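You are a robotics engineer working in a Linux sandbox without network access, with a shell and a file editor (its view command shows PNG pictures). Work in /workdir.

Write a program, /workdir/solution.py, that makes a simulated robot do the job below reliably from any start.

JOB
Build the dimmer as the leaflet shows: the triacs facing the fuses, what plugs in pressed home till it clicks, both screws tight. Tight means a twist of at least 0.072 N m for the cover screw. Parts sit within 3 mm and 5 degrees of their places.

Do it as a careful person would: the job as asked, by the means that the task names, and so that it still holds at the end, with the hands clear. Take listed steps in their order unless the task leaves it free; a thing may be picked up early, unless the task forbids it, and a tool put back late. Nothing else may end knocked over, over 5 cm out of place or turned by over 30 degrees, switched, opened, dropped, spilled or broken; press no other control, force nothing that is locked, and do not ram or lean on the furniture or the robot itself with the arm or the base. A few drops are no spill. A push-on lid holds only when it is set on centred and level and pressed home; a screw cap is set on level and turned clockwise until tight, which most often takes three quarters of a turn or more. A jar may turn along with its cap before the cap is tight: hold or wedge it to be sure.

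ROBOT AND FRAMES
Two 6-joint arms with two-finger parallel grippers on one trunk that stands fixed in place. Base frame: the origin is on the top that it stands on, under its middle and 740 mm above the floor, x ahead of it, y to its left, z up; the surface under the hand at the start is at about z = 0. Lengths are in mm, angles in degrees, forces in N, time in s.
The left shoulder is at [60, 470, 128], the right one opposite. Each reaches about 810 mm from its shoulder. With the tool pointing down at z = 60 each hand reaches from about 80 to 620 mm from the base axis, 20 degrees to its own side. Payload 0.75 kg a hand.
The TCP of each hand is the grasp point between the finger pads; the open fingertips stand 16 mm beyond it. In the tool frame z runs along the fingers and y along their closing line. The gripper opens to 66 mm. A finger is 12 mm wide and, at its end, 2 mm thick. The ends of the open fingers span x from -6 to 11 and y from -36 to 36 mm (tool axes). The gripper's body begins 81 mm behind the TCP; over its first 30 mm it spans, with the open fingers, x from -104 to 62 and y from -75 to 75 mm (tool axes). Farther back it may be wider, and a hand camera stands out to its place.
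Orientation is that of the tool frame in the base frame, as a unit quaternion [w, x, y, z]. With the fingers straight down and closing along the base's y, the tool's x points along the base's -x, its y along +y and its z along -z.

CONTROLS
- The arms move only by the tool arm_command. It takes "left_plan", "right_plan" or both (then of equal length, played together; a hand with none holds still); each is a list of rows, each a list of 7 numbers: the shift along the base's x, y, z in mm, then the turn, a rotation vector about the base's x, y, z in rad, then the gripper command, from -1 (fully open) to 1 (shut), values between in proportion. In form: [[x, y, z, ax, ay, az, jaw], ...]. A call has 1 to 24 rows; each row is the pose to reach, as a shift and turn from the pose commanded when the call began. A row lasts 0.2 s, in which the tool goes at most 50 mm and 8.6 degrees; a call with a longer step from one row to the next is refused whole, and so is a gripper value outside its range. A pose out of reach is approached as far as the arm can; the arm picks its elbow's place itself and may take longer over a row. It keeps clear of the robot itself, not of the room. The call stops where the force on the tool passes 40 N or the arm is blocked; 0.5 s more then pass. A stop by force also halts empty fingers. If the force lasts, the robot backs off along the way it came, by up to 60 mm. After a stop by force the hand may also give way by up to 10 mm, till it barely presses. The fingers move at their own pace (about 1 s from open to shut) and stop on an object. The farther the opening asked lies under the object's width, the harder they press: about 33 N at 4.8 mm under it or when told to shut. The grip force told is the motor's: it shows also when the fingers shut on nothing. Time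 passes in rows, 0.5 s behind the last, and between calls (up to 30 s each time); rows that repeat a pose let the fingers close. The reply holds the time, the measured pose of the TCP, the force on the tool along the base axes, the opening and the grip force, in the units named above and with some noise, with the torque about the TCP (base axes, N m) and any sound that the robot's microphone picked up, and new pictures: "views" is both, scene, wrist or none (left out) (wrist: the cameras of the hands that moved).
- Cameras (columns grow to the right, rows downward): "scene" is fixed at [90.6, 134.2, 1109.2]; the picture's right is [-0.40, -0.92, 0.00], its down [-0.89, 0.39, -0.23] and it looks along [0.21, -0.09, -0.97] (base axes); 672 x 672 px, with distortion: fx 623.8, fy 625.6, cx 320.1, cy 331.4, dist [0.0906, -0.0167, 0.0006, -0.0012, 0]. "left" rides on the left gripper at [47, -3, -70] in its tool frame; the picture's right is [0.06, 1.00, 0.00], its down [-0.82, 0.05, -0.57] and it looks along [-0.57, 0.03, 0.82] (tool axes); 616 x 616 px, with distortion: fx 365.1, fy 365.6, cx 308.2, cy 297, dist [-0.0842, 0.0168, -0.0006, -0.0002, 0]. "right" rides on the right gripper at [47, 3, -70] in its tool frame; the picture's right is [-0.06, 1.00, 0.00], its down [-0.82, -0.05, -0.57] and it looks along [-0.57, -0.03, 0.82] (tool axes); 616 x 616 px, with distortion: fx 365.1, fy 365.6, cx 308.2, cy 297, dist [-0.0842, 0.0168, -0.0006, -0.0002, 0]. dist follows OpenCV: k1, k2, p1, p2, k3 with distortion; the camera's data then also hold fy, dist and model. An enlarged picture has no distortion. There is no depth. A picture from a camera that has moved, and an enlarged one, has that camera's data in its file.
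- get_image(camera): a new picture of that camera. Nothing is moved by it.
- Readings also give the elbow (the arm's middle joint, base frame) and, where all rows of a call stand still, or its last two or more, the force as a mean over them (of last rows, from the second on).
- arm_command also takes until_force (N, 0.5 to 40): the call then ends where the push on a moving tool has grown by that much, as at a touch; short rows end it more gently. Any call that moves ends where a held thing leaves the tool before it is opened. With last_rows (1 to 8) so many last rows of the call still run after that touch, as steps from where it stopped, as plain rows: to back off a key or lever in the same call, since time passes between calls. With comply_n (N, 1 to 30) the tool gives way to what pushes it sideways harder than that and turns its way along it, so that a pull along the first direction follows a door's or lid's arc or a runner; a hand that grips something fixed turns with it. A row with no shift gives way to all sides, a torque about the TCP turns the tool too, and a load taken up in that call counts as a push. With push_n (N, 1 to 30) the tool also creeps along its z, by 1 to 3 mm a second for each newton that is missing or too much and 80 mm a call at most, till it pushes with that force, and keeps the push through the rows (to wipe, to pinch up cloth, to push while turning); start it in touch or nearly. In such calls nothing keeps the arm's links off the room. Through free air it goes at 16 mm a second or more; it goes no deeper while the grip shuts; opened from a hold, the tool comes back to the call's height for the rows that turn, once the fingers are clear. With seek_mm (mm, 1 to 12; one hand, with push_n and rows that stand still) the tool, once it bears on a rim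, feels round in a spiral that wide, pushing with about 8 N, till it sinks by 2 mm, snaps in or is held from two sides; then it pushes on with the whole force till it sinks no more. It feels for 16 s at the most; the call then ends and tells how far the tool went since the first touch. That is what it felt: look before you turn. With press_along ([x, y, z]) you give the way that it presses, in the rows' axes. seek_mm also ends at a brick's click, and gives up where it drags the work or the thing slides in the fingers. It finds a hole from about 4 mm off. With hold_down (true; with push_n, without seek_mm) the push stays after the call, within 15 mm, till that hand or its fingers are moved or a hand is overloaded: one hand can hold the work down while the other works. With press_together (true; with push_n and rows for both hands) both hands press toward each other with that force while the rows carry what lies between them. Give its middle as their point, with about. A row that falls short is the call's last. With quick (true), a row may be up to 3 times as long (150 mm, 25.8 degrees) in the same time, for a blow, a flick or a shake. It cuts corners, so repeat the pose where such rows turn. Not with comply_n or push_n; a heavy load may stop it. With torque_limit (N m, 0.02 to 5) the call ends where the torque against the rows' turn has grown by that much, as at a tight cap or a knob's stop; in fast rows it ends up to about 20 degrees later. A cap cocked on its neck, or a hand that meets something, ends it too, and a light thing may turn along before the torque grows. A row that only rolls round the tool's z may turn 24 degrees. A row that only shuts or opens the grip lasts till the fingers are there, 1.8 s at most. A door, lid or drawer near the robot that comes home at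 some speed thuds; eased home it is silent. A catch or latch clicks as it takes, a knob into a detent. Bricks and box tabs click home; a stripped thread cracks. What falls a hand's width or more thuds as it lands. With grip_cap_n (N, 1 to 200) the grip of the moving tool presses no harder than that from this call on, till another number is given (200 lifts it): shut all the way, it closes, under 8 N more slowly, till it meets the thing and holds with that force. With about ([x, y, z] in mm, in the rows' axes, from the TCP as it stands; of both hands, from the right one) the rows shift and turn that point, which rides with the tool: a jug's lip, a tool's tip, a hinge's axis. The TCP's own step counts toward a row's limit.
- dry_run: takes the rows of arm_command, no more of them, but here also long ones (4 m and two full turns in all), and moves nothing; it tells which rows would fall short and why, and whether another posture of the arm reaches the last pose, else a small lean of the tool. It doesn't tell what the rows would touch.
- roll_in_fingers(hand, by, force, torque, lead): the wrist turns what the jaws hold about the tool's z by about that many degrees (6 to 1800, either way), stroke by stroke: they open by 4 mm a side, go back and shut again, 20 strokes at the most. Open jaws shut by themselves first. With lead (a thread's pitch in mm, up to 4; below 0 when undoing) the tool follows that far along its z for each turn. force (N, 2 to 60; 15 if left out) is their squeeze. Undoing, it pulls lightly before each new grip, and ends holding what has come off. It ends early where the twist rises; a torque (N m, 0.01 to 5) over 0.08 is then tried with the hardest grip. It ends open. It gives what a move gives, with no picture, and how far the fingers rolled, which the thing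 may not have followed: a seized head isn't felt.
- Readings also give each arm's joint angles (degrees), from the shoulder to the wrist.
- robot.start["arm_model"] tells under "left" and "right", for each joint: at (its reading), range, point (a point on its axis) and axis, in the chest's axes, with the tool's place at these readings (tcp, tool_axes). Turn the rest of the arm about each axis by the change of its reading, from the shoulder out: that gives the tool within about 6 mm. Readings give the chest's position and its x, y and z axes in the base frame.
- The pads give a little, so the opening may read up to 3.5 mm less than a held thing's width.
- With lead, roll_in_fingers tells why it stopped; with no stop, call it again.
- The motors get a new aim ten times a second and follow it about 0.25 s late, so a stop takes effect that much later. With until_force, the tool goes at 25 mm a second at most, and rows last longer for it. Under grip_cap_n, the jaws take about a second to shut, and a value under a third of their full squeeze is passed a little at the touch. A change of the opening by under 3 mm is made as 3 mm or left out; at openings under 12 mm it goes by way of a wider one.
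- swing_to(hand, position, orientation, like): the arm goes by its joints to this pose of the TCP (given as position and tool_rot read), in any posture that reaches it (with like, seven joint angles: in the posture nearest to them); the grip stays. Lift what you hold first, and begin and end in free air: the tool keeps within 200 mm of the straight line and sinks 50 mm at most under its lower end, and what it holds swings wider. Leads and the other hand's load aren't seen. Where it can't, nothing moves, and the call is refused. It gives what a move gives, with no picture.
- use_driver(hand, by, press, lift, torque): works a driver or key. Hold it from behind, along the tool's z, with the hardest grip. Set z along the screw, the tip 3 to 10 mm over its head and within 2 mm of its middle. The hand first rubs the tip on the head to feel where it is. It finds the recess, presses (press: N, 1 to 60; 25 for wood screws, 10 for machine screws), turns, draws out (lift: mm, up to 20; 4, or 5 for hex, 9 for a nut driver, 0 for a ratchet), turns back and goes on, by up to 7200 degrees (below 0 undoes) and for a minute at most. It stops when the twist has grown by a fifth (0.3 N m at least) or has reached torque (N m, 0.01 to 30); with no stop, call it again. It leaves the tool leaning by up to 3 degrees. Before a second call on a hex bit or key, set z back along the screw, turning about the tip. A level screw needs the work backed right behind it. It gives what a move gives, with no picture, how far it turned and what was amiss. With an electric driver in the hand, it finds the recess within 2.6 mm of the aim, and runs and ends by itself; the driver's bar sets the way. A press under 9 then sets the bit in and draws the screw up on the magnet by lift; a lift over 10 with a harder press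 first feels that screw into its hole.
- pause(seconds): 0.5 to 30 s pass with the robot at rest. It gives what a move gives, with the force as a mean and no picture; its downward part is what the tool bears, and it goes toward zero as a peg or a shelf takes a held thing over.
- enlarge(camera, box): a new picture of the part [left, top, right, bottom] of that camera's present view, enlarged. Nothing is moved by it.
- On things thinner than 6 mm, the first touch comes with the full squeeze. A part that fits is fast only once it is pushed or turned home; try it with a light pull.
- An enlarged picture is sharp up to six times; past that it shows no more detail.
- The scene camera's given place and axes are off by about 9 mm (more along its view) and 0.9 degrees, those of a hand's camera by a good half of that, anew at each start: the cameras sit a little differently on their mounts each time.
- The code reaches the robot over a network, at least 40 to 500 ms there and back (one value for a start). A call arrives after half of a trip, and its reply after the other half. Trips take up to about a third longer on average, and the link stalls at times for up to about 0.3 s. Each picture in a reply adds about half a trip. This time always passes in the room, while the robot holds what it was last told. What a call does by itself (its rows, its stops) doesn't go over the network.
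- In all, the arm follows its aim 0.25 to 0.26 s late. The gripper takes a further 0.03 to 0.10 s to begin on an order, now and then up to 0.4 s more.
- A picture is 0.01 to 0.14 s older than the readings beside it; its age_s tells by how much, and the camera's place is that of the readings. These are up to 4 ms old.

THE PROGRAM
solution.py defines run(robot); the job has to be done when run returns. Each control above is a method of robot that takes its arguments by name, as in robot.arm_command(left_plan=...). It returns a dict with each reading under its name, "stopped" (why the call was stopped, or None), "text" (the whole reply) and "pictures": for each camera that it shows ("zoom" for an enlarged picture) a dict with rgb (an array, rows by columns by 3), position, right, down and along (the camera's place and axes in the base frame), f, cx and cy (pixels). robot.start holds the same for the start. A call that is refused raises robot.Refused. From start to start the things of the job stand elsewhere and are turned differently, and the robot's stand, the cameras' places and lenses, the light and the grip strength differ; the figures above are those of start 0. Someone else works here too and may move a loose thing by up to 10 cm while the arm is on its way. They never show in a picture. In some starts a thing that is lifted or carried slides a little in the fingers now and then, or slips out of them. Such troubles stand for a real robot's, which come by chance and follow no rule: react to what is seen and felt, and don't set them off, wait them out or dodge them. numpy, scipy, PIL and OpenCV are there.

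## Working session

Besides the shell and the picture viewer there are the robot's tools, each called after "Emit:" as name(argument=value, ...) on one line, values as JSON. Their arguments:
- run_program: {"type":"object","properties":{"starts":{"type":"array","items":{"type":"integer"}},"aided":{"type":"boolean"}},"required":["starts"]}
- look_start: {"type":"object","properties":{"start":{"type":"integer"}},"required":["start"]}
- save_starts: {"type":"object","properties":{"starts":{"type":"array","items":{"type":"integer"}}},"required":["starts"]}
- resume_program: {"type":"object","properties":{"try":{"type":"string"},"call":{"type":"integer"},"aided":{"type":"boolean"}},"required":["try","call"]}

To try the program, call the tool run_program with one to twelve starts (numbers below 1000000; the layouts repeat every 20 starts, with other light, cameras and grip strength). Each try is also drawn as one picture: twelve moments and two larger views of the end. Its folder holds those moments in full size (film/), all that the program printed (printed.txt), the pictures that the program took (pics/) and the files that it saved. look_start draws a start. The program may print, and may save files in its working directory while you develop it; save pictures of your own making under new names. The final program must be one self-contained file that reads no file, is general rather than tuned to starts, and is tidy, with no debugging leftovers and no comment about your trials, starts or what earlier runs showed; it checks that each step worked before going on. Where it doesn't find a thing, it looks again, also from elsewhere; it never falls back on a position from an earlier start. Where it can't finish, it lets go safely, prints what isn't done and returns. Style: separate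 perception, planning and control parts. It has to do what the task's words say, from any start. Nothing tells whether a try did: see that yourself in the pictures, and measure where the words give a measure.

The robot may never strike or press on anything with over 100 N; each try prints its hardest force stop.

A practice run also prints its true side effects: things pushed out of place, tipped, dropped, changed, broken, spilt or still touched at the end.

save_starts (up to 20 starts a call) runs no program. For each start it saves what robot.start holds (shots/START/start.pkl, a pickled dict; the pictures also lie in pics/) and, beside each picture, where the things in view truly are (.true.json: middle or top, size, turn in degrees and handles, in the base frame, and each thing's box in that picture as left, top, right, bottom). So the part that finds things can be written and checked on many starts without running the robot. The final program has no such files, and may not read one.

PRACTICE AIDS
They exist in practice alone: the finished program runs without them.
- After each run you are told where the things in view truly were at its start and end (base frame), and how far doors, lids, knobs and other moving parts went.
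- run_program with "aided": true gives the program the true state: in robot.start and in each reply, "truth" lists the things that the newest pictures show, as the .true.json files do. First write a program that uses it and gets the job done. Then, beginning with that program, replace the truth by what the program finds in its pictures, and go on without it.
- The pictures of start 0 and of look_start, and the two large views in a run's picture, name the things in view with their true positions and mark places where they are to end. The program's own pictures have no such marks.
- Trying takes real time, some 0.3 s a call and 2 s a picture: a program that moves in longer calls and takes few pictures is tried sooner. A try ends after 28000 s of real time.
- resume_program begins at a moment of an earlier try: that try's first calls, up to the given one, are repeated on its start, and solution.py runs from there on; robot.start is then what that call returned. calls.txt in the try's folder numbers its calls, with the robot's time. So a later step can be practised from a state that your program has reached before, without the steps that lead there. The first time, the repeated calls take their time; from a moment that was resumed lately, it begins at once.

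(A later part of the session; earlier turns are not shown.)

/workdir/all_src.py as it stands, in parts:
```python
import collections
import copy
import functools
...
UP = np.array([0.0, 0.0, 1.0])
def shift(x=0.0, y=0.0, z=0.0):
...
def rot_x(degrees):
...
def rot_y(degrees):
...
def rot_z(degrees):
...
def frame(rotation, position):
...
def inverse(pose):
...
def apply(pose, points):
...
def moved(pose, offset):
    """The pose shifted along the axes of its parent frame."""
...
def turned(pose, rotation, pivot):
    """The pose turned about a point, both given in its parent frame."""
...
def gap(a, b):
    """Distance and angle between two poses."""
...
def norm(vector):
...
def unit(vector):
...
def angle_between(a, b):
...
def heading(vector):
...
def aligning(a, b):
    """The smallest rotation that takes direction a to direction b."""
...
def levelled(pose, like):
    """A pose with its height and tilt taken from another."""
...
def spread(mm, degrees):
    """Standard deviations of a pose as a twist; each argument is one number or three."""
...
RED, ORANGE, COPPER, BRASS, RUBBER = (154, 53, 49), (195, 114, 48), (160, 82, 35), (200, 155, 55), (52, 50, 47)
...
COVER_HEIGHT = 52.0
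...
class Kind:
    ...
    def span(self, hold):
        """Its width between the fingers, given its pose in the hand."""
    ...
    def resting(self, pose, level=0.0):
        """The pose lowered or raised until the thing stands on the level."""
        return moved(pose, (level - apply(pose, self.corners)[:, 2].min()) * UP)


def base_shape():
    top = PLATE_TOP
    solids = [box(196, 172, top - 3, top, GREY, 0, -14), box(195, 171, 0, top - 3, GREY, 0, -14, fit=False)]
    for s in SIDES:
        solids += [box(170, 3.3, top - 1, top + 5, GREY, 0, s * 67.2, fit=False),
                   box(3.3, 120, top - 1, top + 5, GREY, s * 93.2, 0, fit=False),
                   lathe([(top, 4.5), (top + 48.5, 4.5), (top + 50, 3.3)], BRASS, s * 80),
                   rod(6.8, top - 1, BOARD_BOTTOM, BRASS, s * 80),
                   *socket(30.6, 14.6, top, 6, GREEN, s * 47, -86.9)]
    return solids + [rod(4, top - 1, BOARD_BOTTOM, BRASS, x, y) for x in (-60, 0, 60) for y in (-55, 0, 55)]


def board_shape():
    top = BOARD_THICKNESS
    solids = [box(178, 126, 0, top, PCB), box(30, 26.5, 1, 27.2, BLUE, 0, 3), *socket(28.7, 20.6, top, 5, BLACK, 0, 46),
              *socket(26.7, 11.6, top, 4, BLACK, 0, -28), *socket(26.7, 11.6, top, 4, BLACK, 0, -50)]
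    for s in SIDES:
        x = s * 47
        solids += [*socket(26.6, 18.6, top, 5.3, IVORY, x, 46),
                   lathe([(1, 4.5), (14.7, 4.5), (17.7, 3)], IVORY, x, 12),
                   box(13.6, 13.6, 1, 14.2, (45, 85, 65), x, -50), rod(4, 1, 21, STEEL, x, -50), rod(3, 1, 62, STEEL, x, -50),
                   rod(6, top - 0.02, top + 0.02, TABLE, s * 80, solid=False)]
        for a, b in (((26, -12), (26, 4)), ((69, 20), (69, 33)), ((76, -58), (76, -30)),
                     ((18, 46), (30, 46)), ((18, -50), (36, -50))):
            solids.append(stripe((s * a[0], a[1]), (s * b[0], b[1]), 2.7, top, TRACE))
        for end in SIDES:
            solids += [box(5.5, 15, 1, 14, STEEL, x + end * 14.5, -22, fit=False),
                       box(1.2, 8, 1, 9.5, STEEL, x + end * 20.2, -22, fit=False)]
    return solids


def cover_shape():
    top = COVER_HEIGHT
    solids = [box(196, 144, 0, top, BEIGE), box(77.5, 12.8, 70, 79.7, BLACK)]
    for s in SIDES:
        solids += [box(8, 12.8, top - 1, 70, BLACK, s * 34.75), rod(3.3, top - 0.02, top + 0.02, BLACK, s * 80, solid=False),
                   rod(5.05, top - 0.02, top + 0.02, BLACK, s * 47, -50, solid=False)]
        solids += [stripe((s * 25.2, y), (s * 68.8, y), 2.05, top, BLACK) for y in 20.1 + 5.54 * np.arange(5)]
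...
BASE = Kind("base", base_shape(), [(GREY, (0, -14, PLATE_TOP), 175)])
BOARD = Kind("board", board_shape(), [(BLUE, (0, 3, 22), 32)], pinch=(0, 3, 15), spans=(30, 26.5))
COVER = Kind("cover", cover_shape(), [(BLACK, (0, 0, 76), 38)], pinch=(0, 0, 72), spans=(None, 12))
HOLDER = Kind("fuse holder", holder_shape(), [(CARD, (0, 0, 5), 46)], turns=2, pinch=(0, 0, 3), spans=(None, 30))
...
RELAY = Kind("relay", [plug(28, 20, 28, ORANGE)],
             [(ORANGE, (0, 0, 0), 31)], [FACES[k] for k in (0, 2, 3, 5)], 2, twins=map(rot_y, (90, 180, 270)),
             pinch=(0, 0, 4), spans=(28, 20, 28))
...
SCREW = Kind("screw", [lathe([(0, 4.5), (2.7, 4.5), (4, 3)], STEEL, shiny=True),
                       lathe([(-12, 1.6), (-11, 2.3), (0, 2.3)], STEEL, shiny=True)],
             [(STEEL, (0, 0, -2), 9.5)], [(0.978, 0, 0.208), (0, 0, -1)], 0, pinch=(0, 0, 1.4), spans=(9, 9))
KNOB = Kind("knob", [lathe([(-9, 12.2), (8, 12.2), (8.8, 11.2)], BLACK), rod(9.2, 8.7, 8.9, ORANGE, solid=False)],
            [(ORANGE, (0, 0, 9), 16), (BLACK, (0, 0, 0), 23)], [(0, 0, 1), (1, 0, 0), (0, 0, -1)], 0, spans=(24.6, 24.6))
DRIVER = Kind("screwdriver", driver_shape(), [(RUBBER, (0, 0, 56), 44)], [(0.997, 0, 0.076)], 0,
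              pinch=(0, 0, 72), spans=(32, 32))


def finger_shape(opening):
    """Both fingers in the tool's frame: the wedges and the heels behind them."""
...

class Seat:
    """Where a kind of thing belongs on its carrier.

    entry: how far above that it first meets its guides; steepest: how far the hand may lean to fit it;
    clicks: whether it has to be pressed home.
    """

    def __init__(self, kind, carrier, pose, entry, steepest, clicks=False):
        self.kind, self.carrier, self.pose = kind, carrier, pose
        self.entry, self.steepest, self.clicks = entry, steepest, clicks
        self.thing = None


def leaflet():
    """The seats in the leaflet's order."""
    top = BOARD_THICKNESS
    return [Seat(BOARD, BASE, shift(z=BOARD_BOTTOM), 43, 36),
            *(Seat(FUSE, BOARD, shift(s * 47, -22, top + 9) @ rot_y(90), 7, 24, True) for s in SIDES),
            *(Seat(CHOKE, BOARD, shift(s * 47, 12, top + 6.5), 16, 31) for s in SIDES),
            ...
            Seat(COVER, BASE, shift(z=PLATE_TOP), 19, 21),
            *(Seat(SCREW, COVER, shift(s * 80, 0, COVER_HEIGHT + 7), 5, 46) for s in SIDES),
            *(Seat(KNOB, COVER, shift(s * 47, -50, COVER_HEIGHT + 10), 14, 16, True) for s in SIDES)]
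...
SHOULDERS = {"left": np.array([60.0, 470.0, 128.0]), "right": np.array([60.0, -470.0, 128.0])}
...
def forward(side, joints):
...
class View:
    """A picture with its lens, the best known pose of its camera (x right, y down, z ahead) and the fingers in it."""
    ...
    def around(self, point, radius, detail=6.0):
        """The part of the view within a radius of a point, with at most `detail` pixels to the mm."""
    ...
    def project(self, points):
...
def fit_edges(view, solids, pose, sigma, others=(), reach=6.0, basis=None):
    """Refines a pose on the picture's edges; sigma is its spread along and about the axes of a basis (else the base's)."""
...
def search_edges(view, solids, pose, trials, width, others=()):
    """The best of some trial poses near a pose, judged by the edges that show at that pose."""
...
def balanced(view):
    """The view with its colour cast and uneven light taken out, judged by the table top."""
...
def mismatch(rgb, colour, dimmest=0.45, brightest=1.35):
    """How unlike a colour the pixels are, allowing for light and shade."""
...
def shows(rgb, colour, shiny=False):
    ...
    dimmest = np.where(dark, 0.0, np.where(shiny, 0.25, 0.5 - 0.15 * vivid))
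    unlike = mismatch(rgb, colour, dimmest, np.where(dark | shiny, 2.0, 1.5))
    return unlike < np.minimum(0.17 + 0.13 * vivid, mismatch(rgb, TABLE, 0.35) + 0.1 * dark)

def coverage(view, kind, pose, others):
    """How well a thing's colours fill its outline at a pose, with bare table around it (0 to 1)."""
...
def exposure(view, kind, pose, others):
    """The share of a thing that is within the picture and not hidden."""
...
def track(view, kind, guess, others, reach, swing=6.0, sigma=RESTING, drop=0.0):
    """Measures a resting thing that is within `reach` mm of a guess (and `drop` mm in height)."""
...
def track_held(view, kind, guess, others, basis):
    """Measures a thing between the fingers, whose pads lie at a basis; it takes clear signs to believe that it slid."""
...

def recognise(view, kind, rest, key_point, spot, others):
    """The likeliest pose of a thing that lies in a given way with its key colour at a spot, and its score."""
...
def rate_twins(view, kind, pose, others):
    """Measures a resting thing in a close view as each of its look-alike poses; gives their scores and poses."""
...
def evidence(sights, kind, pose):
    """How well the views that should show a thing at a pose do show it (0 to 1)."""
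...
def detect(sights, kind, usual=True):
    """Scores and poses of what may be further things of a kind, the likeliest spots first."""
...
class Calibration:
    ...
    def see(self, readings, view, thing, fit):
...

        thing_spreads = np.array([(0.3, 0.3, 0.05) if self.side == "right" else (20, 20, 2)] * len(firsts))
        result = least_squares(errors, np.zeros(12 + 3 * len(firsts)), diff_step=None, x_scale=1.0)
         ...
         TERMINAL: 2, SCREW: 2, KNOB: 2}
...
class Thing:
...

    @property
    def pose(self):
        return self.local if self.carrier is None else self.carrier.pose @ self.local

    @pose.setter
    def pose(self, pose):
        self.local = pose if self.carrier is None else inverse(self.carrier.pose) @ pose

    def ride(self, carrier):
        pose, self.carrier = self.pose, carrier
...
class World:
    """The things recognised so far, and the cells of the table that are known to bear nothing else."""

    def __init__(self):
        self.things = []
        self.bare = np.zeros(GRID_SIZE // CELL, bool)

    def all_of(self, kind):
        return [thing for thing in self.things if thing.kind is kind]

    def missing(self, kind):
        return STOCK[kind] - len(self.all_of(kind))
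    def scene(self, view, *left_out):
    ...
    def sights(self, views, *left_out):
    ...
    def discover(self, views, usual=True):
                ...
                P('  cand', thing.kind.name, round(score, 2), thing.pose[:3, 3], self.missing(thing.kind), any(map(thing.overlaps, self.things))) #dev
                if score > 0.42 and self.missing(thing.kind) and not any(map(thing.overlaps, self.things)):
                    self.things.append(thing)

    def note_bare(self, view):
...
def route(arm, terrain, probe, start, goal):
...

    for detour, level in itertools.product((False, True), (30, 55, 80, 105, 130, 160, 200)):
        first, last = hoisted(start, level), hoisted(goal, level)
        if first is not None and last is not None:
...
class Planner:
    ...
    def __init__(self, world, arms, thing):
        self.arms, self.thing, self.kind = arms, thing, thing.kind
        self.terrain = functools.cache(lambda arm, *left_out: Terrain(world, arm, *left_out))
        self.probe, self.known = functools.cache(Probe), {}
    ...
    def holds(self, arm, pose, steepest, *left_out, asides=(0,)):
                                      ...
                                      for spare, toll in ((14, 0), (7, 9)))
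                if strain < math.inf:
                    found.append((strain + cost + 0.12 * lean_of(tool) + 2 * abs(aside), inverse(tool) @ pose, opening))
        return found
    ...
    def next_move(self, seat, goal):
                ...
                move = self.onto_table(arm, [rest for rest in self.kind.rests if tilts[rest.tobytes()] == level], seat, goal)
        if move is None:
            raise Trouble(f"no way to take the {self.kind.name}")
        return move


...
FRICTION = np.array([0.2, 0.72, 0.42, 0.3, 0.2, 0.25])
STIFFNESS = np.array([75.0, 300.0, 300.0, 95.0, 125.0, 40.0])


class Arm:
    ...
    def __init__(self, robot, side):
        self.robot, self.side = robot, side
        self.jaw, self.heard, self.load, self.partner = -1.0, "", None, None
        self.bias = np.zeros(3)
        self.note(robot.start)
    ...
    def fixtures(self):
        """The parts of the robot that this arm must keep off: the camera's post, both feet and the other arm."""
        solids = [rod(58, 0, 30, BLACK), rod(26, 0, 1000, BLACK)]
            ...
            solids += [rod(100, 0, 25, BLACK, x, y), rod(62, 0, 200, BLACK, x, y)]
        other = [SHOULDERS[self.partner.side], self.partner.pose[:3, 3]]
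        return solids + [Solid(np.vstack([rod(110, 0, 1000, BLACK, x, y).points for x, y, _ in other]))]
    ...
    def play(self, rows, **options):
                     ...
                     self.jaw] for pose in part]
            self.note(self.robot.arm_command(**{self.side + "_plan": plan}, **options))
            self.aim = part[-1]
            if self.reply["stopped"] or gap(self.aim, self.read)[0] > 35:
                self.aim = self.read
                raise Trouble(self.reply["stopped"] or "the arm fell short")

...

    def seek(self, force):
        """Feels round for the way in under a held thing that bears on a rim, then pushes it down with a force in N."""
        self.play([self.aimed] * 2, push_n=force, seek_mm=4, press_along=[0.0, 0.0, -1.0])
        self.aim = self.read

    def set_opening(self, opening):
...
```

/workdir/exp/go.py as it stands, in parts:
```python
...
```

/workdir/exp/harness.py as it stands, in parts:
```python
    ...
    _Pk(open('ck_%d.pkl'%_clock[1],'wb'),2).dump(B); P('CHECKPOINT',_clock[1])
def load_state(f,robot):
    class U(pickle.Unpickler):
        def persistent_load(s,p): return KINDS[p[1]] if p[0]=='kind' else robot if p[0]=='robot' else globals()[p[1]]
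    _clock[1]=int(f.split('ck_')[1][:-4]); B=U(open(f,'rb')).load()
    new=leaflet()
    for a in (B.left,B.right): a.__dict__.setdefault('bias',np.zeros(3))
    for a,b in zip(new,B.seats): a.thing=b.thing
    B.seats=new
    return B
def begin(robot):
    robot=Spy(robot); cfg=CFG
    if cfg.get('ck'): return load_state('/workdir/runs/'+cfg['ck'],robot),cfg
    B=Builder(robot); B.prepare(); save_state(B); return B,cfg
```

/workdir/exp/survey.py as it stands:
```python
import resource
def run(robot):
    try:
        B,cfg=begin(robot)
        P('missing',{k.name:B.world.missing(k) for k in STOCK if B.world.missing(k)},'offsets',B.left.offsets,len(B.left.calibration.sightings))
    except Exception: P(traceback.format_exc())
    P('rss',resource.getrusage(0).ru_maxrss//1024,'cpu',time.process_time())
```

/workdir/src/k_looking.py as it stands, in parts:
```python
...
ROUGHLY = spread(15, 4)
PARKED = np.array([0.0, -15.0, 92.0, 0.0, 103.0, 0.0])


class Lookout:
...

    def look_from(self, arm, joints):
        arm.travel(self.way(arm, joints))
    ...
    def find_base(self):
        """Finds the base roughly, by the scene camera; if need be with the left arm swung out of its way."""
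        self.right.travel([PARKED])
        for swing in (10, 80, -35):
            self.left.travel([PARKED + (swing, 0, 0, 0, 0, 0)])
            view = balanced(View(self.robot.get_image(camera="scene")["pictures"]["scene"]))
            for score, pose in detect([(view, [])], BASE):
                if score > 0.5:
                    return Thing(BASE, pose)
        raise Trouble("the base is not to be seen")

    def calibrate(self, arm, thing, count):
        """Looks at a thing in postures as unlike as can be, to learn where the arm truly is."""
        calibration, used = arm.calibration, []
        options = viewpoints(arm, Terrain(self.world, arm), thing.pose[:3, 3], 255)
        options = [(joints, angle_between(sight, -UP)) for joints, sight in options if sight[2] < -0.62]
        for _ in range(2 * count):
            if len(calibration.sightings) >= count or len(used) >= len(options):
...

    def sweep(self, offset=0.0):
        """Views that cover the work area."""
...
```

```bash
cd /workdir && ./lg 029 | head -24; ./lg 035 | grep -E "stroke" | head -12; ./lg 041 | grep -vE "arc" | head; ./lg 042 | head -14 | cut -c1-150; ./lg 025 | grep -E "lowered -0.8|pressed|snap|MOVE.*True" | cut -c1-90
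```

```text
[506|0] MOVE screw [471.7 271.77 4.44] cost 4 lean 10 10 [480. 380. 4.54]
[509|1175] measure screw 0.73 32 0.76 [0.01 0.01 -6.62] [0.45 -0.74 -0.36]
[512|1183] at grasp [0.12 -0.2 -1.41 -0.04 0.19 0.42] [0.5 -0.2 2.2]
[513|1184] gripped 7.7 9 32.8
[516|1191] held screw 0.9 38 [-0.04 -0.2 0.04 0.02 0.62 0.66]
[518|1196] down [0.62 0.39 0.26 -0.05 -0.09 0.04] [-4.4 1.4 2.7]
[520|1200] CHECKPOINT 520
[520|1200] MOVE screw [480. 380. 4.54] cost 34 lean 35 43 True
[522|1205] measure screw 0.6 27 0.72 [-0. 0. -1.72] [-1.21 0.33 -0.1]
[524|1210] at grasp [-0.52 1.46 -0.65 -0.21 0.14 -0.07] [0.4 -0.1 2.7]
[525|1212] gripped 7.7 9 32.8
[528|1223] CHECKPOINT 528
[530|1223] fit 0.7222222222222222 [-0.06 0.06 -0.14]
[530|1223] carrier cover 0.98 783 [0.82 -0.07 -0.25 0.07 0.1 -0.05]
[537|1238] lowered 3 [0.2 0.09 2.89] [-0.3 -0.1 3.1]
[538|1240] lowered 1 [0.76 0.32 1.32] [-1.8 0.3 2.1]
[539|1242] lowered -1 [0.47 -0.08 -0.15] [-0.4 -0.3 4.2]
[540|1243] lowered -3 [0.5 -0.06 -0.34] [-3. -0.5 9.9]
[543|1246] pressed 8 [0.46 -0.12 -0.4] [-1.03 -1.52 10.68]
[544|1248] pressed 12 [0.47 -0.11 -0.59] [-0.33 0.4 12.96]
[545|1250] pressed 0 [0.52 -0.03 -0.4] [-1.1 1.59 4.22]
[561|1274] CHECKPOINT 561
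[635|1428] stroke 0 7.7 7.7 [2.43 -0.33 16.39] 149.0 [-0.013, -0.044, -0.102, -0.128] [-0.7 -1.1 9.2]
[645|1447] stroke 1 7.7 7.7 [0.89 0.81 16.42] 149.0 [-0.003, -0.014, -0.016, -0.052] [1.4 -1. 10.2]
[655|1466] stroke 2 7.7 7.7 [2.18 0.74 16.23] 149.0 [0.014, -0.011, -0.021, -0.034] [0.6 -0.4 12.9]
[665|1484] stroke 3 7.9 7.7 [2.03 0.3 16.45] 149.0 [0.004, -0.002, -0.052, -0.138] [-1.4 0.6 7.6]
[675|1502] stroke 4 7.9 7.7 [-1.2 0.81 16.34] 149.0 [-0.017, -0.094, -0.113, -0.126] [4.3 -2.1 8.6]
[685|1521] stroke 5 7.7 7.7 [-1.51 0.74 16.32] 149.0 [-0.002, -0.095, -0.135, -0.116] [4.9 -3.7 8.7]
[695|1539] stroke 6 7.7 7.9 [-0.76 0.43 16.69] 149.0 [-0.004, -0.084, -0.111, -0.092] [5.6 -1.8 8.1]
[705|1557] stroke 7 7.7 7.7 [-0.96 0.36 16.59] 149.0 [-0.004, -0.111, -0.091, -0.085] [6.4 -2.5 7.3]
[715|1576] stroke 8 7.7 7.9 [-0.94 0.76 16.4] 148.0 [-0.034, -0.065, -0.133, -0.124] [3.1 -1.3 6.7]
[757|0] -50 90
[761|1672] pivoted [0.37 -0.77 2.87] [1.1 -0.3 1.9] 31.7
[762|1674] pivoted 0.3 0.29 pinch in driver [2.39 -0.65 72.49] axis [0.02 -0.12 -0.99] gamma 7.1 tip [2.88 22.04 184.11] 31.7
[764|1677] up 0.46 0.41 pinch in driver [1.79 0.07 74.2] axis [-0.01 -0.13 -0.99] gamma 7.8 tip [6.4 23.72 185.59] 31.7
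[764|1677] CHECKPOINT 764
[764|1677] [-27.66 -5.71 92.55 -3.96 86.48 -56.87]
[767|1686] over 0.6 0.4 pinch in driver [1.67 0.04 74.15] axis [0. -0.13 -0.99] gamma 7.4 tip [4.59 22.59 185.71] 31.5
[767|1686] carrier cover 0.94 772 [0.23 -0.75 0.15 -0.32 0.06 -0.28]
[769|1688] CHECKPOINT 769
[773|1694] low 0 [-0.69 0.12 2.] [6.2 -2.6 4.8]
[774|1696] low -2 [-0.58 0.6 1.97] [5.9 -3.2 5.6]
[775|1698] low -4 [-0.98 0.9 2.04] [4.5 -2.2 7.5]
[776|1700] pressed [-1.38 1.2 2.02] [4.95 -2.87 7.18]
[780|1704] roll 15 -41.1 [-3.05 0.07 2.22] [-0.3 -2.3 2.] -0.03 31.5 ([(170.0, 57.0)], [-90.0])
[782|1707] roll 30 -26.2 [-3.97 -0.74 2.11] [-0.6 -1.1 1.] -0.039 31.5 ([(170.0, 57.0)], [-90.0])
[784|1710] roll 45 -11.1 [-4.5 -0.65 2.6] [-2.6 -0.9 -0.6] -0.028 31.2 ([(170.0, 57.0)], [-90.0])
[788|1714] roll 60 0.5 [-4.98 1.98 2.08] [-1.3 -0.4 3.6] -0.635 31.2 ([(161.0, 57.0)], [-90.0])
[790|1717] roll 75 14.7 [-4.67 3.06 2.08] [-6.1 -0.2 0.6] -0.731 31.5 ([(149.0, 57.0)], [-90.0])
[792|1720] roll 90 34.1 [-5.05 0.36 2.2] [-5.1 2.3 0.] -0.021 31.2 ([(147.0, 57.0)], [-90.0])
[796|1724] roll 105 49.1 [-6.61 -0.25 1.85] [-4.8 1.8 -1.6] -0.077 31.0 ([(147.0, 57.0)], [-90.0])
[798|1727] roll 120 63.9 [-7.47 -0.04 2.3] [-5.6 2.2 -1.9] -0.056 31.0 ([(147.0, 57.0)], [-90.0])
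[800|1730] roll 135 79.0 [-7.49 2.15 1.58] [-6.2 3. -2.3] -0.066 31.0 ([(147.0, 57.0)], [-90.0])
[804|1734] roll 150 93.3 [-7.22 3.31 1.55] [-5.2 2.9 -1.5] -0.013 31.0 ([(147.0, 57.0)], [-90.0])
[198|447] MOVE capacitor [40. 160. 10.] cost 11 lean 10 10 True
[212|480] lowered -0.8 [0.71 0.08 1.28] [1.3 -0.5 5.9]
[213|482] pressed 12 [0.01 -0.01 -0.4] [2.86 -2.56 15.8]
[214|484] arm_command heard: snap
[214|484] pressed 20 [0.01 -0.03 -1.38] [2.95 -2.69 18.95]
[233|524] MOVE capacitor [180. 140. 10.] cost 14 lean 0 0 True
[245|551] lowered -0.8 [0.07 0.52 1.51] [-0.2 -0.9 5.1]
[246|553] pressed 12 [-0.09 -0.01 -0.4] [0.37 0.11 12.69]
[247|555] arm_command heard: snap
[247|555] pressed 20 [0.31 -0.11 -1.2] [-0.04 -0.93 18.38]
[280|631] MOVE relay [40. 160. 14.] cost 0 lean 0 0 True
[295|669] lowered -0.8 [0.71 -0.21 1.32] [-1. -0.9 6.9]
[296|671] pressed 12 [-0.1 -0.17 -0.52] [-0.2 -0.17 15.65]
[297|673] arm_command heard: snap
[297|673] pressed 20 [-0.2 -0.16 -1.4] [0.39 -0.58 20.69]
[332|756] MOVE triac [160. 140. 17.] cost 0 lean 0 0 True
[349|802] lowered -0.8 [0.41 -0.21 1.58] [1.8 -1.5 8.]
[350|804] pressed 12 [0.1 -0.27 -0.8] [-0.15 -0.18 13.5]
[351|806] arm_command heard: snap
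[351|806] pressed 20 [-0.2 0.01 -1.39] [-0.03 -0.02 18.66]
[373|857] MOVE triac [180. 140. 17.] cost 0 lean 0 0 True
[387|890] lowered -0.8 [0.13 0.24 1.04] [0.8 -0.8 5.5]
[388|892] pressed 12 [-0.1 0.09 -1.18] [-0.51 0.46 12.97]
[389|894] arm_command heard: snap
[389|894] pressed 20 [-0.3 -0.08 -2.08] [1.39 -1.92 18.55]
```

```bash
cd /workdir && grep cand runs/043_start1/log.txt | grep -E "relay|choke|knob" | cut -c1-100; ls runs/043_start1/pics/*left.png | tr '\n' ' '; python3 mosaic.py /tmp/a.png 3 400 $(ls runs/043_start1/pics/*left.png | tail -12 | head -3)
```

```text
[46|101]   cand knob 0.73 [369.91 -10.98   8.99] 2 False
[46|101]   cand knob 0.69 [190.16 193.79   8.99] 1 False
[46|101]   cand choke 0.59 [198.94 322.26   6.52] 2 False
[46|101]   cand choke 0.59 [362.04 440.72   6.51] 1 False
[46|101]   cand relay 0.4 [288.62 -81.11   9.99] 1 True
[46|101]   cand relay 0.38 [169.39 555.18  10.  ] 1 False
[46|101]   cand relay 0.37 [ 72.16 -81.85  10.  ] 1 True
[46|101]   cand choke 0.3 [369.98 -11.47   6.52] 0 True
[46|101]   cand relay 0.29 [204.63 324.67  10.  ] 1 True
[46|101]   cand knob 0.28 [282.19 -78.94   9.  ] 0 True
[46|101]   cand knob 0.24 [198.29 321.49   9.01] 0 True
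[46|101]   cand choke 0.24 [190.29 192.67   6.52] 0 True
[46|101]   cand knob 0.19 [361.05 440.93   9.  ] 0 True
runs/043_start1/pics/000_left.png runs/043_start1/pics/006_left.png runs/043_start1/pics/010_left.png runs/043_start1/pics/016_left.png runs/043_start1/pics/020_left.png runs/043_start1/pics/023_left.png runs/043_start1/pics/027_left.png runs/043_start1/pics/030_left.png runs/043_start1/pics/032_left.png runs/043_start1/pics/035_left.png runs/043_start1/pics/038_left.png runs/043_start1/pics/040_left.png runs/043_start1/pics/043_left.png runs/043_start1/pics/045_left.png runs/043_start1/pics/048_left.png runs/043_start1/pics/050_left.png runs/043_start1/pics/053_left.png runs/043_start1/pics/055_left.png runs/043_start1/pics/058_left.png runs/043_start1/pics/060_left.png 
```

View /tmp/a.png

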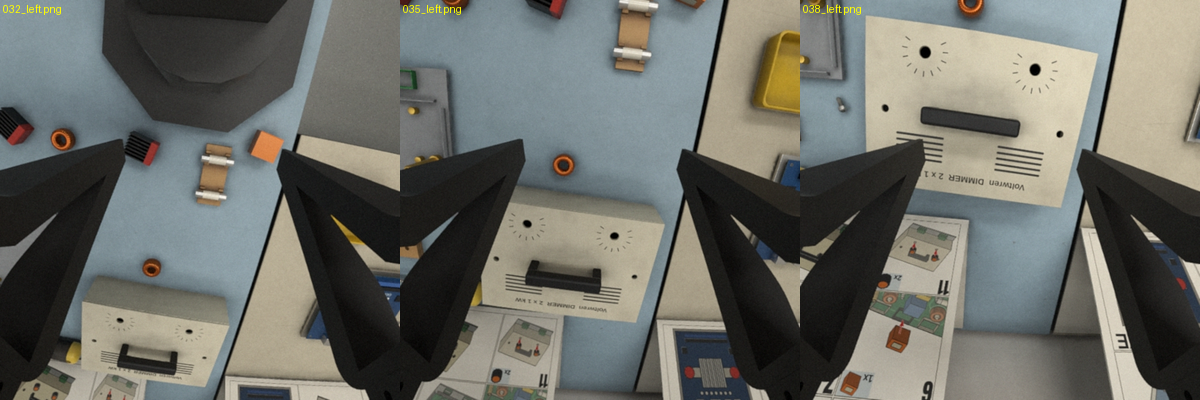

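```bash
cd /workdir && cat >> exp/dev.py <<'EOF'
def sweep_views(run,B,n=12):
    ck=sorted(glob.glob(glob.glob(f'/workdir/runs/{run}')[0]+'/pics/*left.png'))
    a=B.left; k=len(a.calibration.sightings); out=[]
    for f in ck[1+k:1+k+n]: a.opening=66; out.append(balanced(a.view(loadpic(f))))
    return out
EOF
cat > exp/t_rel.py <<'EOF'
from dev import *
B=loadck('043_start1/ck_46.pkl'); vs=sweep_views('043_start1',B); W=B.world
for s,p in detect(W.sights(vs),RELAY):
    if p[1,3]>500:
        print(s,p[:3,3],heading(p[:3,0])); ims=[]
        for v,o in W.sights(vs):
            e=exposure(v,RELAY,p,o)
            if e>0.2:
                c=v.around(p[:3,3],35); px=v.project(p[:3,3]).astype(int); rgb=v.rgb[px[1],px[0]]
                print(round(e,2),round(coverage(v,RELAY,p,o),2),rgb,mismatch(rgb[None].astype('f'),ORANGE,.35,1.5),track(v,RELAY,p,o,4).quality); ims.append(overlay(c,[(RELAY.solids,p)],o,3,1.0))
tile(ims,'/tmp/a.png',3,300)
EOF
./py exp/t_rel.py
```

```text
0.37682203628122274 [169.39 555.18  10.  ] -12.18262440827947
1.0 0.39 [205 133  81] [0.3] 0.9230769230769231
```

View /tmp/a.png

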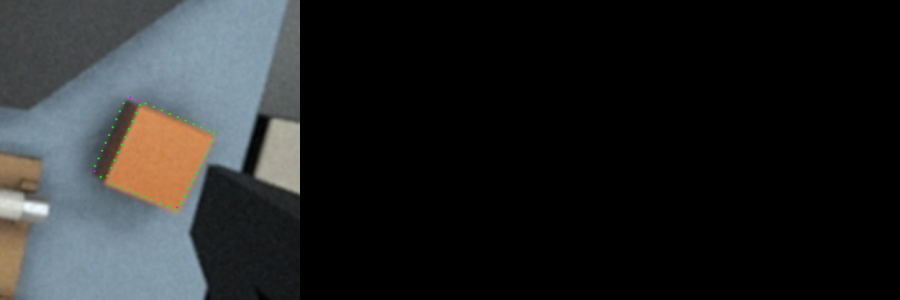

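```bash
cd /workdir && cp -r src bak/src_2330 && cat > /tmp/ed.py <<'EOF'
from sub import sub
# ---- models
sub('c_','''


class Seat:
    """Where a kind of thing belongs on its carrier.

    entry: how far above that it first meets its guides; steepest: how far the hand may lean to fit it;
    clicks: whether it has to be pressed home.
    """

    def __init__(self, kind, carrier, pose, entry, steepest, clicks=False):
        self.kind, self.carrier, self.pose = kind, carrier, pose
        self.entry, self.steepest, self.clicks = entry, steepest, clicks
        self.thing = None
''','''

class Seat:
    """Where a kind of thing belongs on its carrier.

    entry: how far above that it first meets its guides; proud: how far above it a thing within its guides may stop;
    steepest: how far the hand may lean to fit it; clicks: whether it has to be pressed home.
    """

    def __init__(self, kind, carrier, pose, entry, steepest, clicks=False, proud=2.7):
        self.kind, self.carrier, self.pose = kind, carrier, pose
        self.entry, self.steepest, self.clicks, self.proud = entry, steepest, clicks, proud
        self.thing = None
''')
sub('c_','rot_y(90), 7, 24, True)','rot_y(90), 7, 24, True, 1.0)')
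sub('c_','COVER_HEIGHT + 7), 5, 46)','COVER_HEIGHT + 6), 6, 46)')
sub('c_','''              pinch=(0, 0, 72), spans=(32, 32))
''','''              pinch=(0, 0, 72), spans=(32, 32))
DRIVER_TIP = np.array([0.0, 0.0, -102.0])
SCREW_TOP = np.array([0.0, 0.0, 4.0])
''')
# ---- finding
sub('f_','''    unlike = mismatch(rgb, colour, dimmest, np.where(dark | shiny, 2.0, 1.5))
''','''    unlike = np.minimum(*(mismatch(rgb, np.add(colour, glare * vivid[..., None] ** 2), dimmest, np.where(dark | shiny, 2.0, 1.5))
                          for glare in (0, 18)))
''')
sub('f_','''def recognise(''','''def track_driver(view, guess, others, basis):
    """Measures the screwdriver between the fingers, in which it may rock either way."""
    trials = [basis @ rot_y(a) @ rot_x(b) @ inverse(basis) @ guess
              for a in np.arange(-14, 14.1, 0.5) for b in np.arange(-9, 9.1, 0.5)]
    pose, _ = search_edges(view, DRIVER.solids, guess, trials, 2.0, others)
    return fit_edges(view, DRIVER.solids, pose, spread((2, 0.5, 2), (2, 3, 0.01)), others, 5, basis)


def recognise(''')
# ---- world
sub('h_','''    """The things recognised so far, and the cells of the table that are known to bear nothing else."""

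    def __init__(self):
        self.things = []
''','''    """The things recognised so far, and the cells of the table that are known to bear nothing else.

    mirages: things that a close look did not bear out; tried: the grasps already tried for the present step.
    """

    def __init__(self):
        self.things, self.mirages, self.tried = [], [], []
''')
sub('h_','''    def missing(self''','''    def loose(self, kind):
        return [thing for thing in self.all_of(kind) if thing.carrier is None]

    def topmost(self):
        """The uppermost large part of the dimmer as it stands."""
        return next(thing for kind in (COVER, BOARD, BASE) for thing in self.all_of(kind) if thing.root.kind is BASE)

    def missing(self''')
sub('h_','''    def ride(self''','''    @property
    def root(self):
        """The lowest of the things that this one is fitted to."""
        return self.carrier.root if isinstance(self.carrier, Thing) else self

    def ride(self''')
sub('h_','''                if score > 0.42 and self.missing(thing.kind) and not any(map(thing.overlaps, self.things)):
                    self.things.append(thing)
''','''                doubts = sum(other.kind is thing.kind and gap(other.pose, thing.pose)[0] < 8 for other in self.mirages)
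                if score > 0.42 and doubts < 2 and self.missing(thing.kind) and not any(map(thing.overlaps, self.things)):
                    self.things.append(thing)

    def take_stock(self, views, unusual=True):
        """Drops the loose things that balanced views show to be gone, and looks for whatever is missing."""
        for thing in [thing for thing in self.things if thing.carrier is None and thing.kind is not BASE]:
            sights = self.sights(views, thing)
            if (any(exposure(view, thing.kind, thing.pose, others) > 0.8 for view, others in sights)
                    and evidence(sights, thing.kind, thing.pose) < 0.2):
                P('  gone', thing.kind.name, thing.pose[:3, 3]) #dev
                self.things.remove(thing)
        for usual in (True, False)[:1 + unusual]:
            self.discover(views, usual)
        for view in views:
            self.note_bare(view)
''')
# ---- planning
sub('i_','''    for detour, level in itertools.product((False, True), (30, 55, 80, 105, 130, 160, 200)):
''','''    farthest = max(norm((forward(arm.side, joints)[:3, 3] - SHOULDERS[arm.side])[:2]) for joints in (start, goal))
    wide_swing = farthest > 530 and abs(start[0] - goal[0]) > 30
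    for detour, level in itertools.product((wide_swing, not wide_swing), (30, 55, 80, 105, 130, 160, 200)):
''')
sub('i_','''        self.arms, self.thing, self.kind = arms, thing, thing.kind
''','''        self.world, self.arms, self.thing, self.kind = world, arms, thing, thing.kind
''')
sub('i_','''                if strain < math.inf:
                    found.append((strain + cost + 0.12''','''                cost += sum(30 for other in self.world.tried if all(np.less(gap(other, tool), (15, 25))))
                if strain < math.inf:
                    found.append((strain + cost + 0.12''')
sub('i_','''        if move is None:
            raise Trouble(f"no way to take the {self.kind.name}")
        return move
''','''        return move

    def drag(self, holder, seat, goal):
        """A move that draws the holder, with the thing on it, a short way to where the thing can be taken."""
        arm, helper = self.arms[0], Planner(self.world, self.arms, holder)
        holds = sorted(helper.holds(arm, holder.pose, 30, asides=(-22, 22)), key=lambda hold: hold[0])
        outward = heading(holder.pose[:3, 3] - SHOULDERS[arm.side])
        for length, turn in itertools.product((38, 28, 18), (0, -20, 20, -40, 40, -60, 60)):
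            way = length * rot_z(outward + turn)[:3, 0]
            swept = np.vstack([apply(moved(holder.pose, share * way), holder.kind.skin) for share in (0.5, 1.0)])
            if (self.terrain(arm, self.thing, holder).under(swept, 1).max() < 0.5
                    and self.onto_seat(moved(self.thing.pose, way), seat, goal, self.thing, holder)):
                for cost, hold, opening in holds:
                    if all(self.strain(arm, moved(holder.pose, share * way) @ inverse(hold), opening, self.thing, holder)
                           < math.inf for share in (0.5, 1.0)):
                        return Move(cost, arm, hold, opening, moved(holder.pose, way), False)
        return None

    def poke(self):
        """A pose of the shut fingertips on the thing's top, aslant to any ribs on it."""
        pose, arm = self.thing.pose, self.arms[0]
        top = np.r_[pose[:2, 3], apply(pose, self.kind.corners)[:, 2].max()]
        turns = [rot_z(heading(self.thing.carrier.pose[:3, 0]) + yaw) @ rot_x(aside) @ rot_y(180 - lean)
                 for yaw in (45, 135, 225, 315) for lean in (0, -8, 8, -16, 16) for aside in (0, -8, 8)]
        tools = [moved(turn, top - apply(turn, TIP_CORNERS.mean(0))) for turn in turns]
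        return min(tools, key=lambda tool: min(self.strain(arm, moved(tool, -2 * UP), 0.0, self.thing), 500) + lean_of(tool))

    def swivel(self):
        """A pose of the tool at which the held screwdriver would lie along the fingers with its tip on free table."""
        arm, found = self.arms[0], []
        terrain, probe = self.terrain(arm, self.thing), self.probe(arm.opening)
        slant = rot_y(180 + math.copysign(60, self.thing.local[0, 2]))
        length = norm(apply(self.thing.local, DRIVER_TIP) - PINCH)
        for _, spot in self.spots(arm):
            for yaw in range(0, 360, 20):
                end = shift(*spot, 0.7) @ rot_z(yaw) @ slant @ shift(*-PINCH - length * UP)
                start = moved(end, (*spot, 1) - apply(end @ self.thing.local, DRIVER_TIP))
                joints = [arm.reach(tool) for tool in (start, end, moved(start, 40 * UP))]
                if (all(each is not None and arm.permitted(each, probe) for each in joints)
                        and min(terrain.clearance(probe, tool, 2) for tool in (start, end)) > 10
                        and terrain.under(apply(end, PINCH + np.outer(np.arange(0, length, 5), UP)), 4).max() < 1):
                    found.append((sum(abs(each[3]) + abs(each[4] - 70) for each in joints), end))
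            if len(found) > 60:
                break
        return min(found, key=lambda pair: pair[0], default=(0, None))[1], length

    def driver_grasp(self, pose):
        """The hold on the screwdriver at a pose that is most nearly along it, from behind."""
        arm = self.arms[0]
        holds = [(cost + 150 * hold[2, 2], hold, opening) for cost, hold, opening in self.holds(arm, pose, 55, self.thing)
                 if hold[2, 2] < -0.45]
        if not holds:
            raise Trouble("no way to take the screwdriver")
        cost, hold, opening = min(holds, key=lambda entry: entry[0])
        return Move(cost, arm, hold, opening, pose, False)
''')
# ---- arm
sub('j_','''self.jaw, self.heard, self.load, self.partner = -1.0, "", None, None
''','''self.jaw, self.heard, self.partner = -1.0, "", None
        self.load, self.taken = None, None
''')
sub('j_','''both feet and the other arm."""''','''both feet and the other arm, parked."""''')
sub('j_','''self.partner.pose[:3, 3]]''','''forward(self.partner.side, PARKED)[:3, 3]]''')
sub('j_','''            self.note(self.robot.arm_command(**{self.side + "_plan": plan}, **options))
''','''            try:
                self.note(self.robot.arm_command(**{self.side + "_plan": plan}, **options))
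            except self.robot.Refused as refusal:
                raise Trouble(f"a move was refused: {refusal}") from refusal
''')
sub('j_','''    def seek(self, force):
        """Feels round for the way in under a held thing that bears on a rim, then pushes it down with a force in N."""
        self.play([self.aimed] * 2, push_n=force, seek_mm=4, press_along=[0.0, 0.0, -1.0])
        self.aim = self.read
''','''    def roll(self, degrees, axis, step=22.0, **options):
        """Turns the tool about the z axis of a pose that is given in its own frame."""
        start, count = forward(self.side, self.aimed) @ axis, math.ceil(abs(degrees) / step)
        self.play([self.solve(start @ rot_z(degrees * k / count) @ inverse(axis)) for k in range(1, count + 1)], **options)

    def twist(self, degrees, axis, torque):
        """Rolls slowly until something holds against a torque in N m; says whether it did."""
        try:
            self.roll(degrees, axis, 7.0, torque_limit=torque)
        except Trouble as trouble:
            if "torque" not in str(trouble):
                raise
            return True
        return False
''')
sub('k_','''PARKED = np.array([0.0, -15.0, 92.0, 0.0, 103.0, 0.0])
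''','')
sub('j_','''STIFFNESS = np.array([75.0, 300.0, 300.0, 95.0, 125.0, 40.0])
''','''STIFFNESS = np.array([75.0, 300.0, 300.0, 95.0, 125.0, 40.0])
PARKED = np.array([0.0, -15.0, 92.0, 0.0, 103.0, 0.0])
''')
sub('g_','(0.3, 0.3, 0.05) if','(1.0, 1.0, 0.2) if')
# ---- looking
sub('k_','''        self.right.travel([PARKED])
        for swing in (10, 80, -35):
            self.left.travel([PARKED + (swing, 0, 0, 0, 0, 0)])
            view = balanced(View(self.robot.get_image(camera="scene")["pictures"]["scene"]))
            for score, pose in detect([(view, [])], BASE):
                if score > 0.5:
                    return Thing(BASE, pose)
        raise Trouble("the base is not to be seen")
''','''        self.right.travel([PARKED])
        best = (0.0, None)
        for swing in (10, 80, -35):
            if best[0] < 0.72:
                self.left.travel([PARKED + (swing, 0, 0, 0, 0, 0)])
                view = balanced(View(self.robot.get_image(camera="scene")["pictures"]["scene"]))
                best = max([best, *detect([(view, [])], BASE)], key=lambda pair: pair[0])
        if best[0] < 0.5:
            raise Trouble("the base is not to be seen")
        return Thing(BASE, best[1])
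''')
sub('k_','''    def look_from(self''','''    def park(self, arm):
        if np.abs(arm.aimed - PARKED).max() > 6:
            arm.travel(self.way(arm, PARKED))

    def look_from(self''')
sub('k_','''        options = viewpoints(arm, Terrain(self.world, arm), thing.pose[:3, 3], 255)
        options = [(joints, angle_between(sight, -UP)) for joints, sight in options if sight[2] < -0.62]
''','''        terrain, options = Terrain(self.world, arm), []
        for distance in (255, 320, 380):
            if len(options) < 30:
                options += [(joints, angle_between(sight, -UP)) for joints, sight
                            in viewpoints(arm, terrain, thing.pose[:3, 3], distance) if sight[2] < -0.62]
''')
s=open('/workdir/src/k_looking.py').read()
s=s[:s.index('    def sweep(')]+'''    def views_of(self, places):
        """Balanced views of places on the table, as far as the left hand can get them."""
        views = []
        for x, y in places:
            with contextlib.suppress(Trouble):
                views.append(balanced(self.look_at(self.left, np.array([x, y, 0.0]), 280)))
        return views

    def sweep(self, offset=0.0):
        """Views that cover the work area."""
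        columns = np.array([170.0, 330.0, 490.0]) - offset / 2
        return self.views_of((x, y) for row, y in enumerate(np.arange(480 - offset, -200, -190))
                             for x in columns[::(-1) ** row])

    def search(self, kind, near):
        """The loose things of a kind; if none is known, looks for one near a place, round it, and all over."""
        ring = [near[:2] + 90 * rot_z(angle)[:2, 0] for angle in (45, 135, 225, 315)]
        for look in (lambda: self.views_of([near[:2]]), lambda: self.views_of(ring), self.sweep, lambda: self.sweep(95)):
            if not self.world.loose(kind):
                self.world.take_stock(look())
        if not self.world.loose(kind):
            self.world.mirages.clear()
            raise Trouble(f"the {kind.name} is not to be found")
        return self.world.loose(kind)

'''
open('/workdir/src/k_looking.py','w').write(s)
sub('a_','import copy','import contextlib\nimport copy')
EOF
./py /tmp/ed.py
cat > src/l_skills.py <<'EOF'

# ======================================================================================
# Control, part 3: picking up, setting down and fitting
# ======================================================================================

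NEARBY = spread((6, 6, 0.8), (0.3, 0.3, 10))
NUDGES = ((0, 0, 0), (1.1, 0, 0), (-1.1, 0, 0), (0, 1.1, 0), (0, -1.1, 0), (2.2, 0, 0), (-2.2, 0, 0))
LARGE = (BOARD, COVER)


class Handler(Lookout):
    """The single steps of the work; each checks its result and raises Trouble if it went wrong."""

    def hover(self, arm, pose):
        """Brings the tool to rest at a pose in free air, from above."""
        arm.approach(pose, via=self.way(arm, arm.solve(moved(pose, 7 * UP)))[:-1])

    def measure(self, view, thing):
        """Renews the pose of a resting thing from a close view, and gives it as this view has it."""
        others = self.world.scene(view, thing)
        fit = track(view, thing.kind, thing.pose, others, 10.0, sigma=NEARBY)
        covered = coverage(balanced(view), thing.kind, fit.pose, others)
        P('  measure', thing.kind.name, round(fit.quality, 2), fit.count, round(covered, 2), tw(fit.pose @ inverse(thing.pose))[3:], fit.pose[:3, 3] - thing.pose[:3, 3]) #dev
        SHOW('measure', view, thing.kind, fit.pose, others) #dev
        if fit.quality < 0.3 or fit.quality + covered < 0.8:
            self.world.things.remove(thing)
            self.world.mirages.append(thing)
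            raise Trouble(f"the {thing.kind.name} is not where it was")
        thing.pose = levelled(fit.pose, thing.pose)
        return fit.pose

    def tell_twins(self, arm, view, thing):
        """Settles by a close look which way round a thing lies; says whether that is as it was thought."""
        if thing.settled:
            return True
        close = arm.look_closely(view, thing.pose[:3, 3], thing.kind.radius + 4)
        scores, fits = rate_twins(close, thing.kind, thing.pose, self.world.scene(close, thing))
        P('  twins', scores) #dev
        SHOW('twins', close, thing.kind, fits[scores.argmax()].pose, []) #dev
        thing.settled = np.ptp(np.sort(scores)[-2:]) > 15
        thing.pose = thing.pose @ thing.kind.twins[scores.argmax()]
        return scores.argmax() == 0

    def measure_load(self, arm, view):
        """Renews the pose of the held thing in the hand."""
        thing = arm.load
        if thing.kind is SCREW:
            view = arm.look_closely(view, thing.pose[:3, 3], 14)
        others, basis = self.world.scene(view, thing), arm.pose @ shift(*PINCH)
        if thing.kind is DRIVER:
            fit = track_driver(view, thing.pose, others, basis)
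        else:
            fit = track_held(view, thing.kind, thing.pose, others, basis)
        P('  held', thing.kind.name, round(fit.quality, 2), fit.count, tw(inverse(basis) @ fit.pose @ inverse(thing.pose) @ basis), arm.opening) #dev
        SHOW('held', view, thing.kind, fit.pose, others) #dev
        if (arm.opening < 1 or fit.quality < (0.22 if thing.kind is DRIVER else 0.35)
                or angle_between(fit.pose[:3, 2], thing.pose[:3, 2]) > (6 if thing.kind in LARGE else 18)):
            raise Trouble(f"the {thing.kind.name} is not in the hand as it should be")
        thing.pose = fit.pose

    def measure_carrier(self, view, carrier, reaches=(4, 20)):
        """Renews the pose of the dimmer by one of its large parts, and gives that as this view has it."""
        others = self.world.scene(view, carrier)
        for reach in reaches:
            fit = track(view, carrier.kind, carrier.pose, others, reach, reach / 3, spread((3, 3, 1), (0.4, 0.4, 2)))
            P('  carrier', carrier.kind.name, round(fit.quality, 2), fit.count, tw(inverse(carrier.pose) @ fit.pose)) #dev
            SHOW('carrier', view, carrier.kind, fit.pose, others) #dev
            if fit.quality > 0.45:
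                carrier.root.pose = levelled(fit.pose, carrier.pose) @ inverse(carrier.pose) @ carrier.root.pose
                return fit.pose
        raise Trouble(f"the {carrier.kind.name} is not where it was")

    def take(self, thing, move):
        """Grips a thing as planned, unless a close look shows that the plan has to be made anew."""
        arm, planned, tool = move.arm, thing.pose, thing.pose @ inverse(move.hold)
        depth = apply(planned, thing.kind.pinch)[2] + thing.kind.span(move.hold) / 2 - apply(tool, TIP_CORNERS)[:, 2].min()
        arm.set_opening(move.opening)
        self.hover(arm, moved(tool, (depth + 18) * UP))
        view = arm.look()
        self.world.tried.append(tool)
        seen = self.measure(view, thing)
        if not self.tell_twins(arm, view, thing) or norm(thing.pose[:3, 3] - planned[:3, 3]) > 5:
            self.world.tried.pop()
            return False
        tool = moved(thing.pose, 0.6 * (seen - thing.pose)[:3, 3]) @ inverse(move.hold)
        arm.approach(moved(tool, (depth + 3) * UP), 1.1)
        arm.glide(tool, 4.0)
        P('  at grasp', tw(inverse(tool) @ arm.pose), arm.force) #dev
        arm.grip(0.0)
        P('  gripped', arm.opening, thing.kind.span(move.hold), arm.reply[arm.side + '_grasp_force']) #dev
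        if not -3.6 < arm.opening - thing.kind.span(move.hold) < 2.0:
            raise Trouble(f"the fingers missed the {thing.kind.name}")
        arm.load, arm.taken = thing, (tool, thing.pose)
        thing.pose = tool @ move.hold
        thing.ride(arm)
        thing.local = moved(thing.local, (0, -apply(thing.local, thing.kind.pinch)[1], 0))
        return True

    def release(self, arm, carrier, pose, height=28):
        """Lets go of the load, which is then taken to lie at a pose on a carrier (None: the table)."""
        arm.grip(arm.opening + 11)
        arm.load.carrier, arm.load.local, arm.load = carrier, pose, None
        arm.rise(height)

    def lower(self, arm, tool, start, proud):
        """Lowers the tool in stages from a height over a pose; says whether it got there."""
        for height in np.r_[np.arange(start - 5.0, 3.0, -8.0), -0.8]:
            arm.glide(moved(tool, height * UP), 2.0)
            P('  lowered', round(height, 1), arm.pose[:3, 3] - tool[:3, 3], arm.force) #dev
            if arm.pose[2, 3] - tool[2, 3] > (height + 3.3 if height > 0 else proud):
                return False
        return True

    def set_down(self, move):
        arm, thing = move.arm, move.arm.load
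        self.hover(arm, moved(move.target @ inverse(thing.local), 14 * UP))
        self.measure_load(arm, arm.look())
        tool = move.target @ inverse(thing.local)
        arm.approach(moved(tool, 4 * UP), 1.6)
        if not self.lower(arm, tool, 4, 4):
            raise Trouble(f"something is in the way of the {thing.kind.name}")
        thing.settled = len(thing.kind.twins) == 1
        self.release(arm, None, move.target)

    def put_back(self, arm):
        """Lays the load down where it came from, feeling for the ground in case it has slid in the fingers."""
        tool, pose = arm.taken
        self.hover(arm, moved(tool, 22 * UP))
        self.lower(arm, tool, 20, 0)
        self.release(arm, None, pose)

    def drag(self, holder, rider, move):
        """Draws the fuse holder along the table."""
        if self.take(holder, move):
            arm, way = move.arm, (move.target - holder.pose)[:3, 3] * (1, 1, 0)
            arm.glide(moved(arm.taken[0], way + 0.8 * UP), 3.0)
            rider.pose = moved(rider.pose, way)
            self.release(arm, None, moved(arm.taken[1], way))

    def press_home(self, arm, forces):
        """Presses harder and harder until something snaps in; says whether it did."""
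        stuck = arm.pose
        for force in forces:
            if not arm.heard_click():
                arm.press(stuck, force)
                P('  pressed', force, arm.pose[:3, 3] - stuck[:3, 3], arm.force) #dev
        arm.press(arm.pose, 0)
        return arm.heard_click()

    def push_home(self, arm, thing):
        """Presses on a thing's top with the shut fingertips; says whether it snapped in."""
        tool = Planner(self.world, (arm,), thing).poke()
        arm.set_opening(0.0)
        self.hover(arm, moved(tool, 12 * UP))
        arm.approach(moved(tool, 6 * UP), 1.0)
        self.lower(arm, moved(tool, -1.5 * UP), 11, 0)
        clicked = self.press_home(arm, (16, 24, 30, 36))
        arm.set_opening(40.0)
        arm.rise(28)
        return clicked

    def insert(self, move, seat, carrier):
        """Puts the load into its seat, trying a little aside where it catches on the rim, and presses it home."""
        arm, thing = move.arm, move.arm.load
        place = min((seat.pose @ alike for alike in thing.kind.symmetries),
                    key=lambda place: gap(carrier.pose @ place, move.target)[1])
        seen, tool = move.target @ inverse(place), move.target @ inverse(thing.local)
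        if thing.kind is COVER:
            self.hover(arm, moved(tool, 76 * UP))
            self.measure_load(arm, arm.look())
            tool = move.target @ inverse(thing.local)
            arm.approach(moved(tool, 72 * UP), 1.5)
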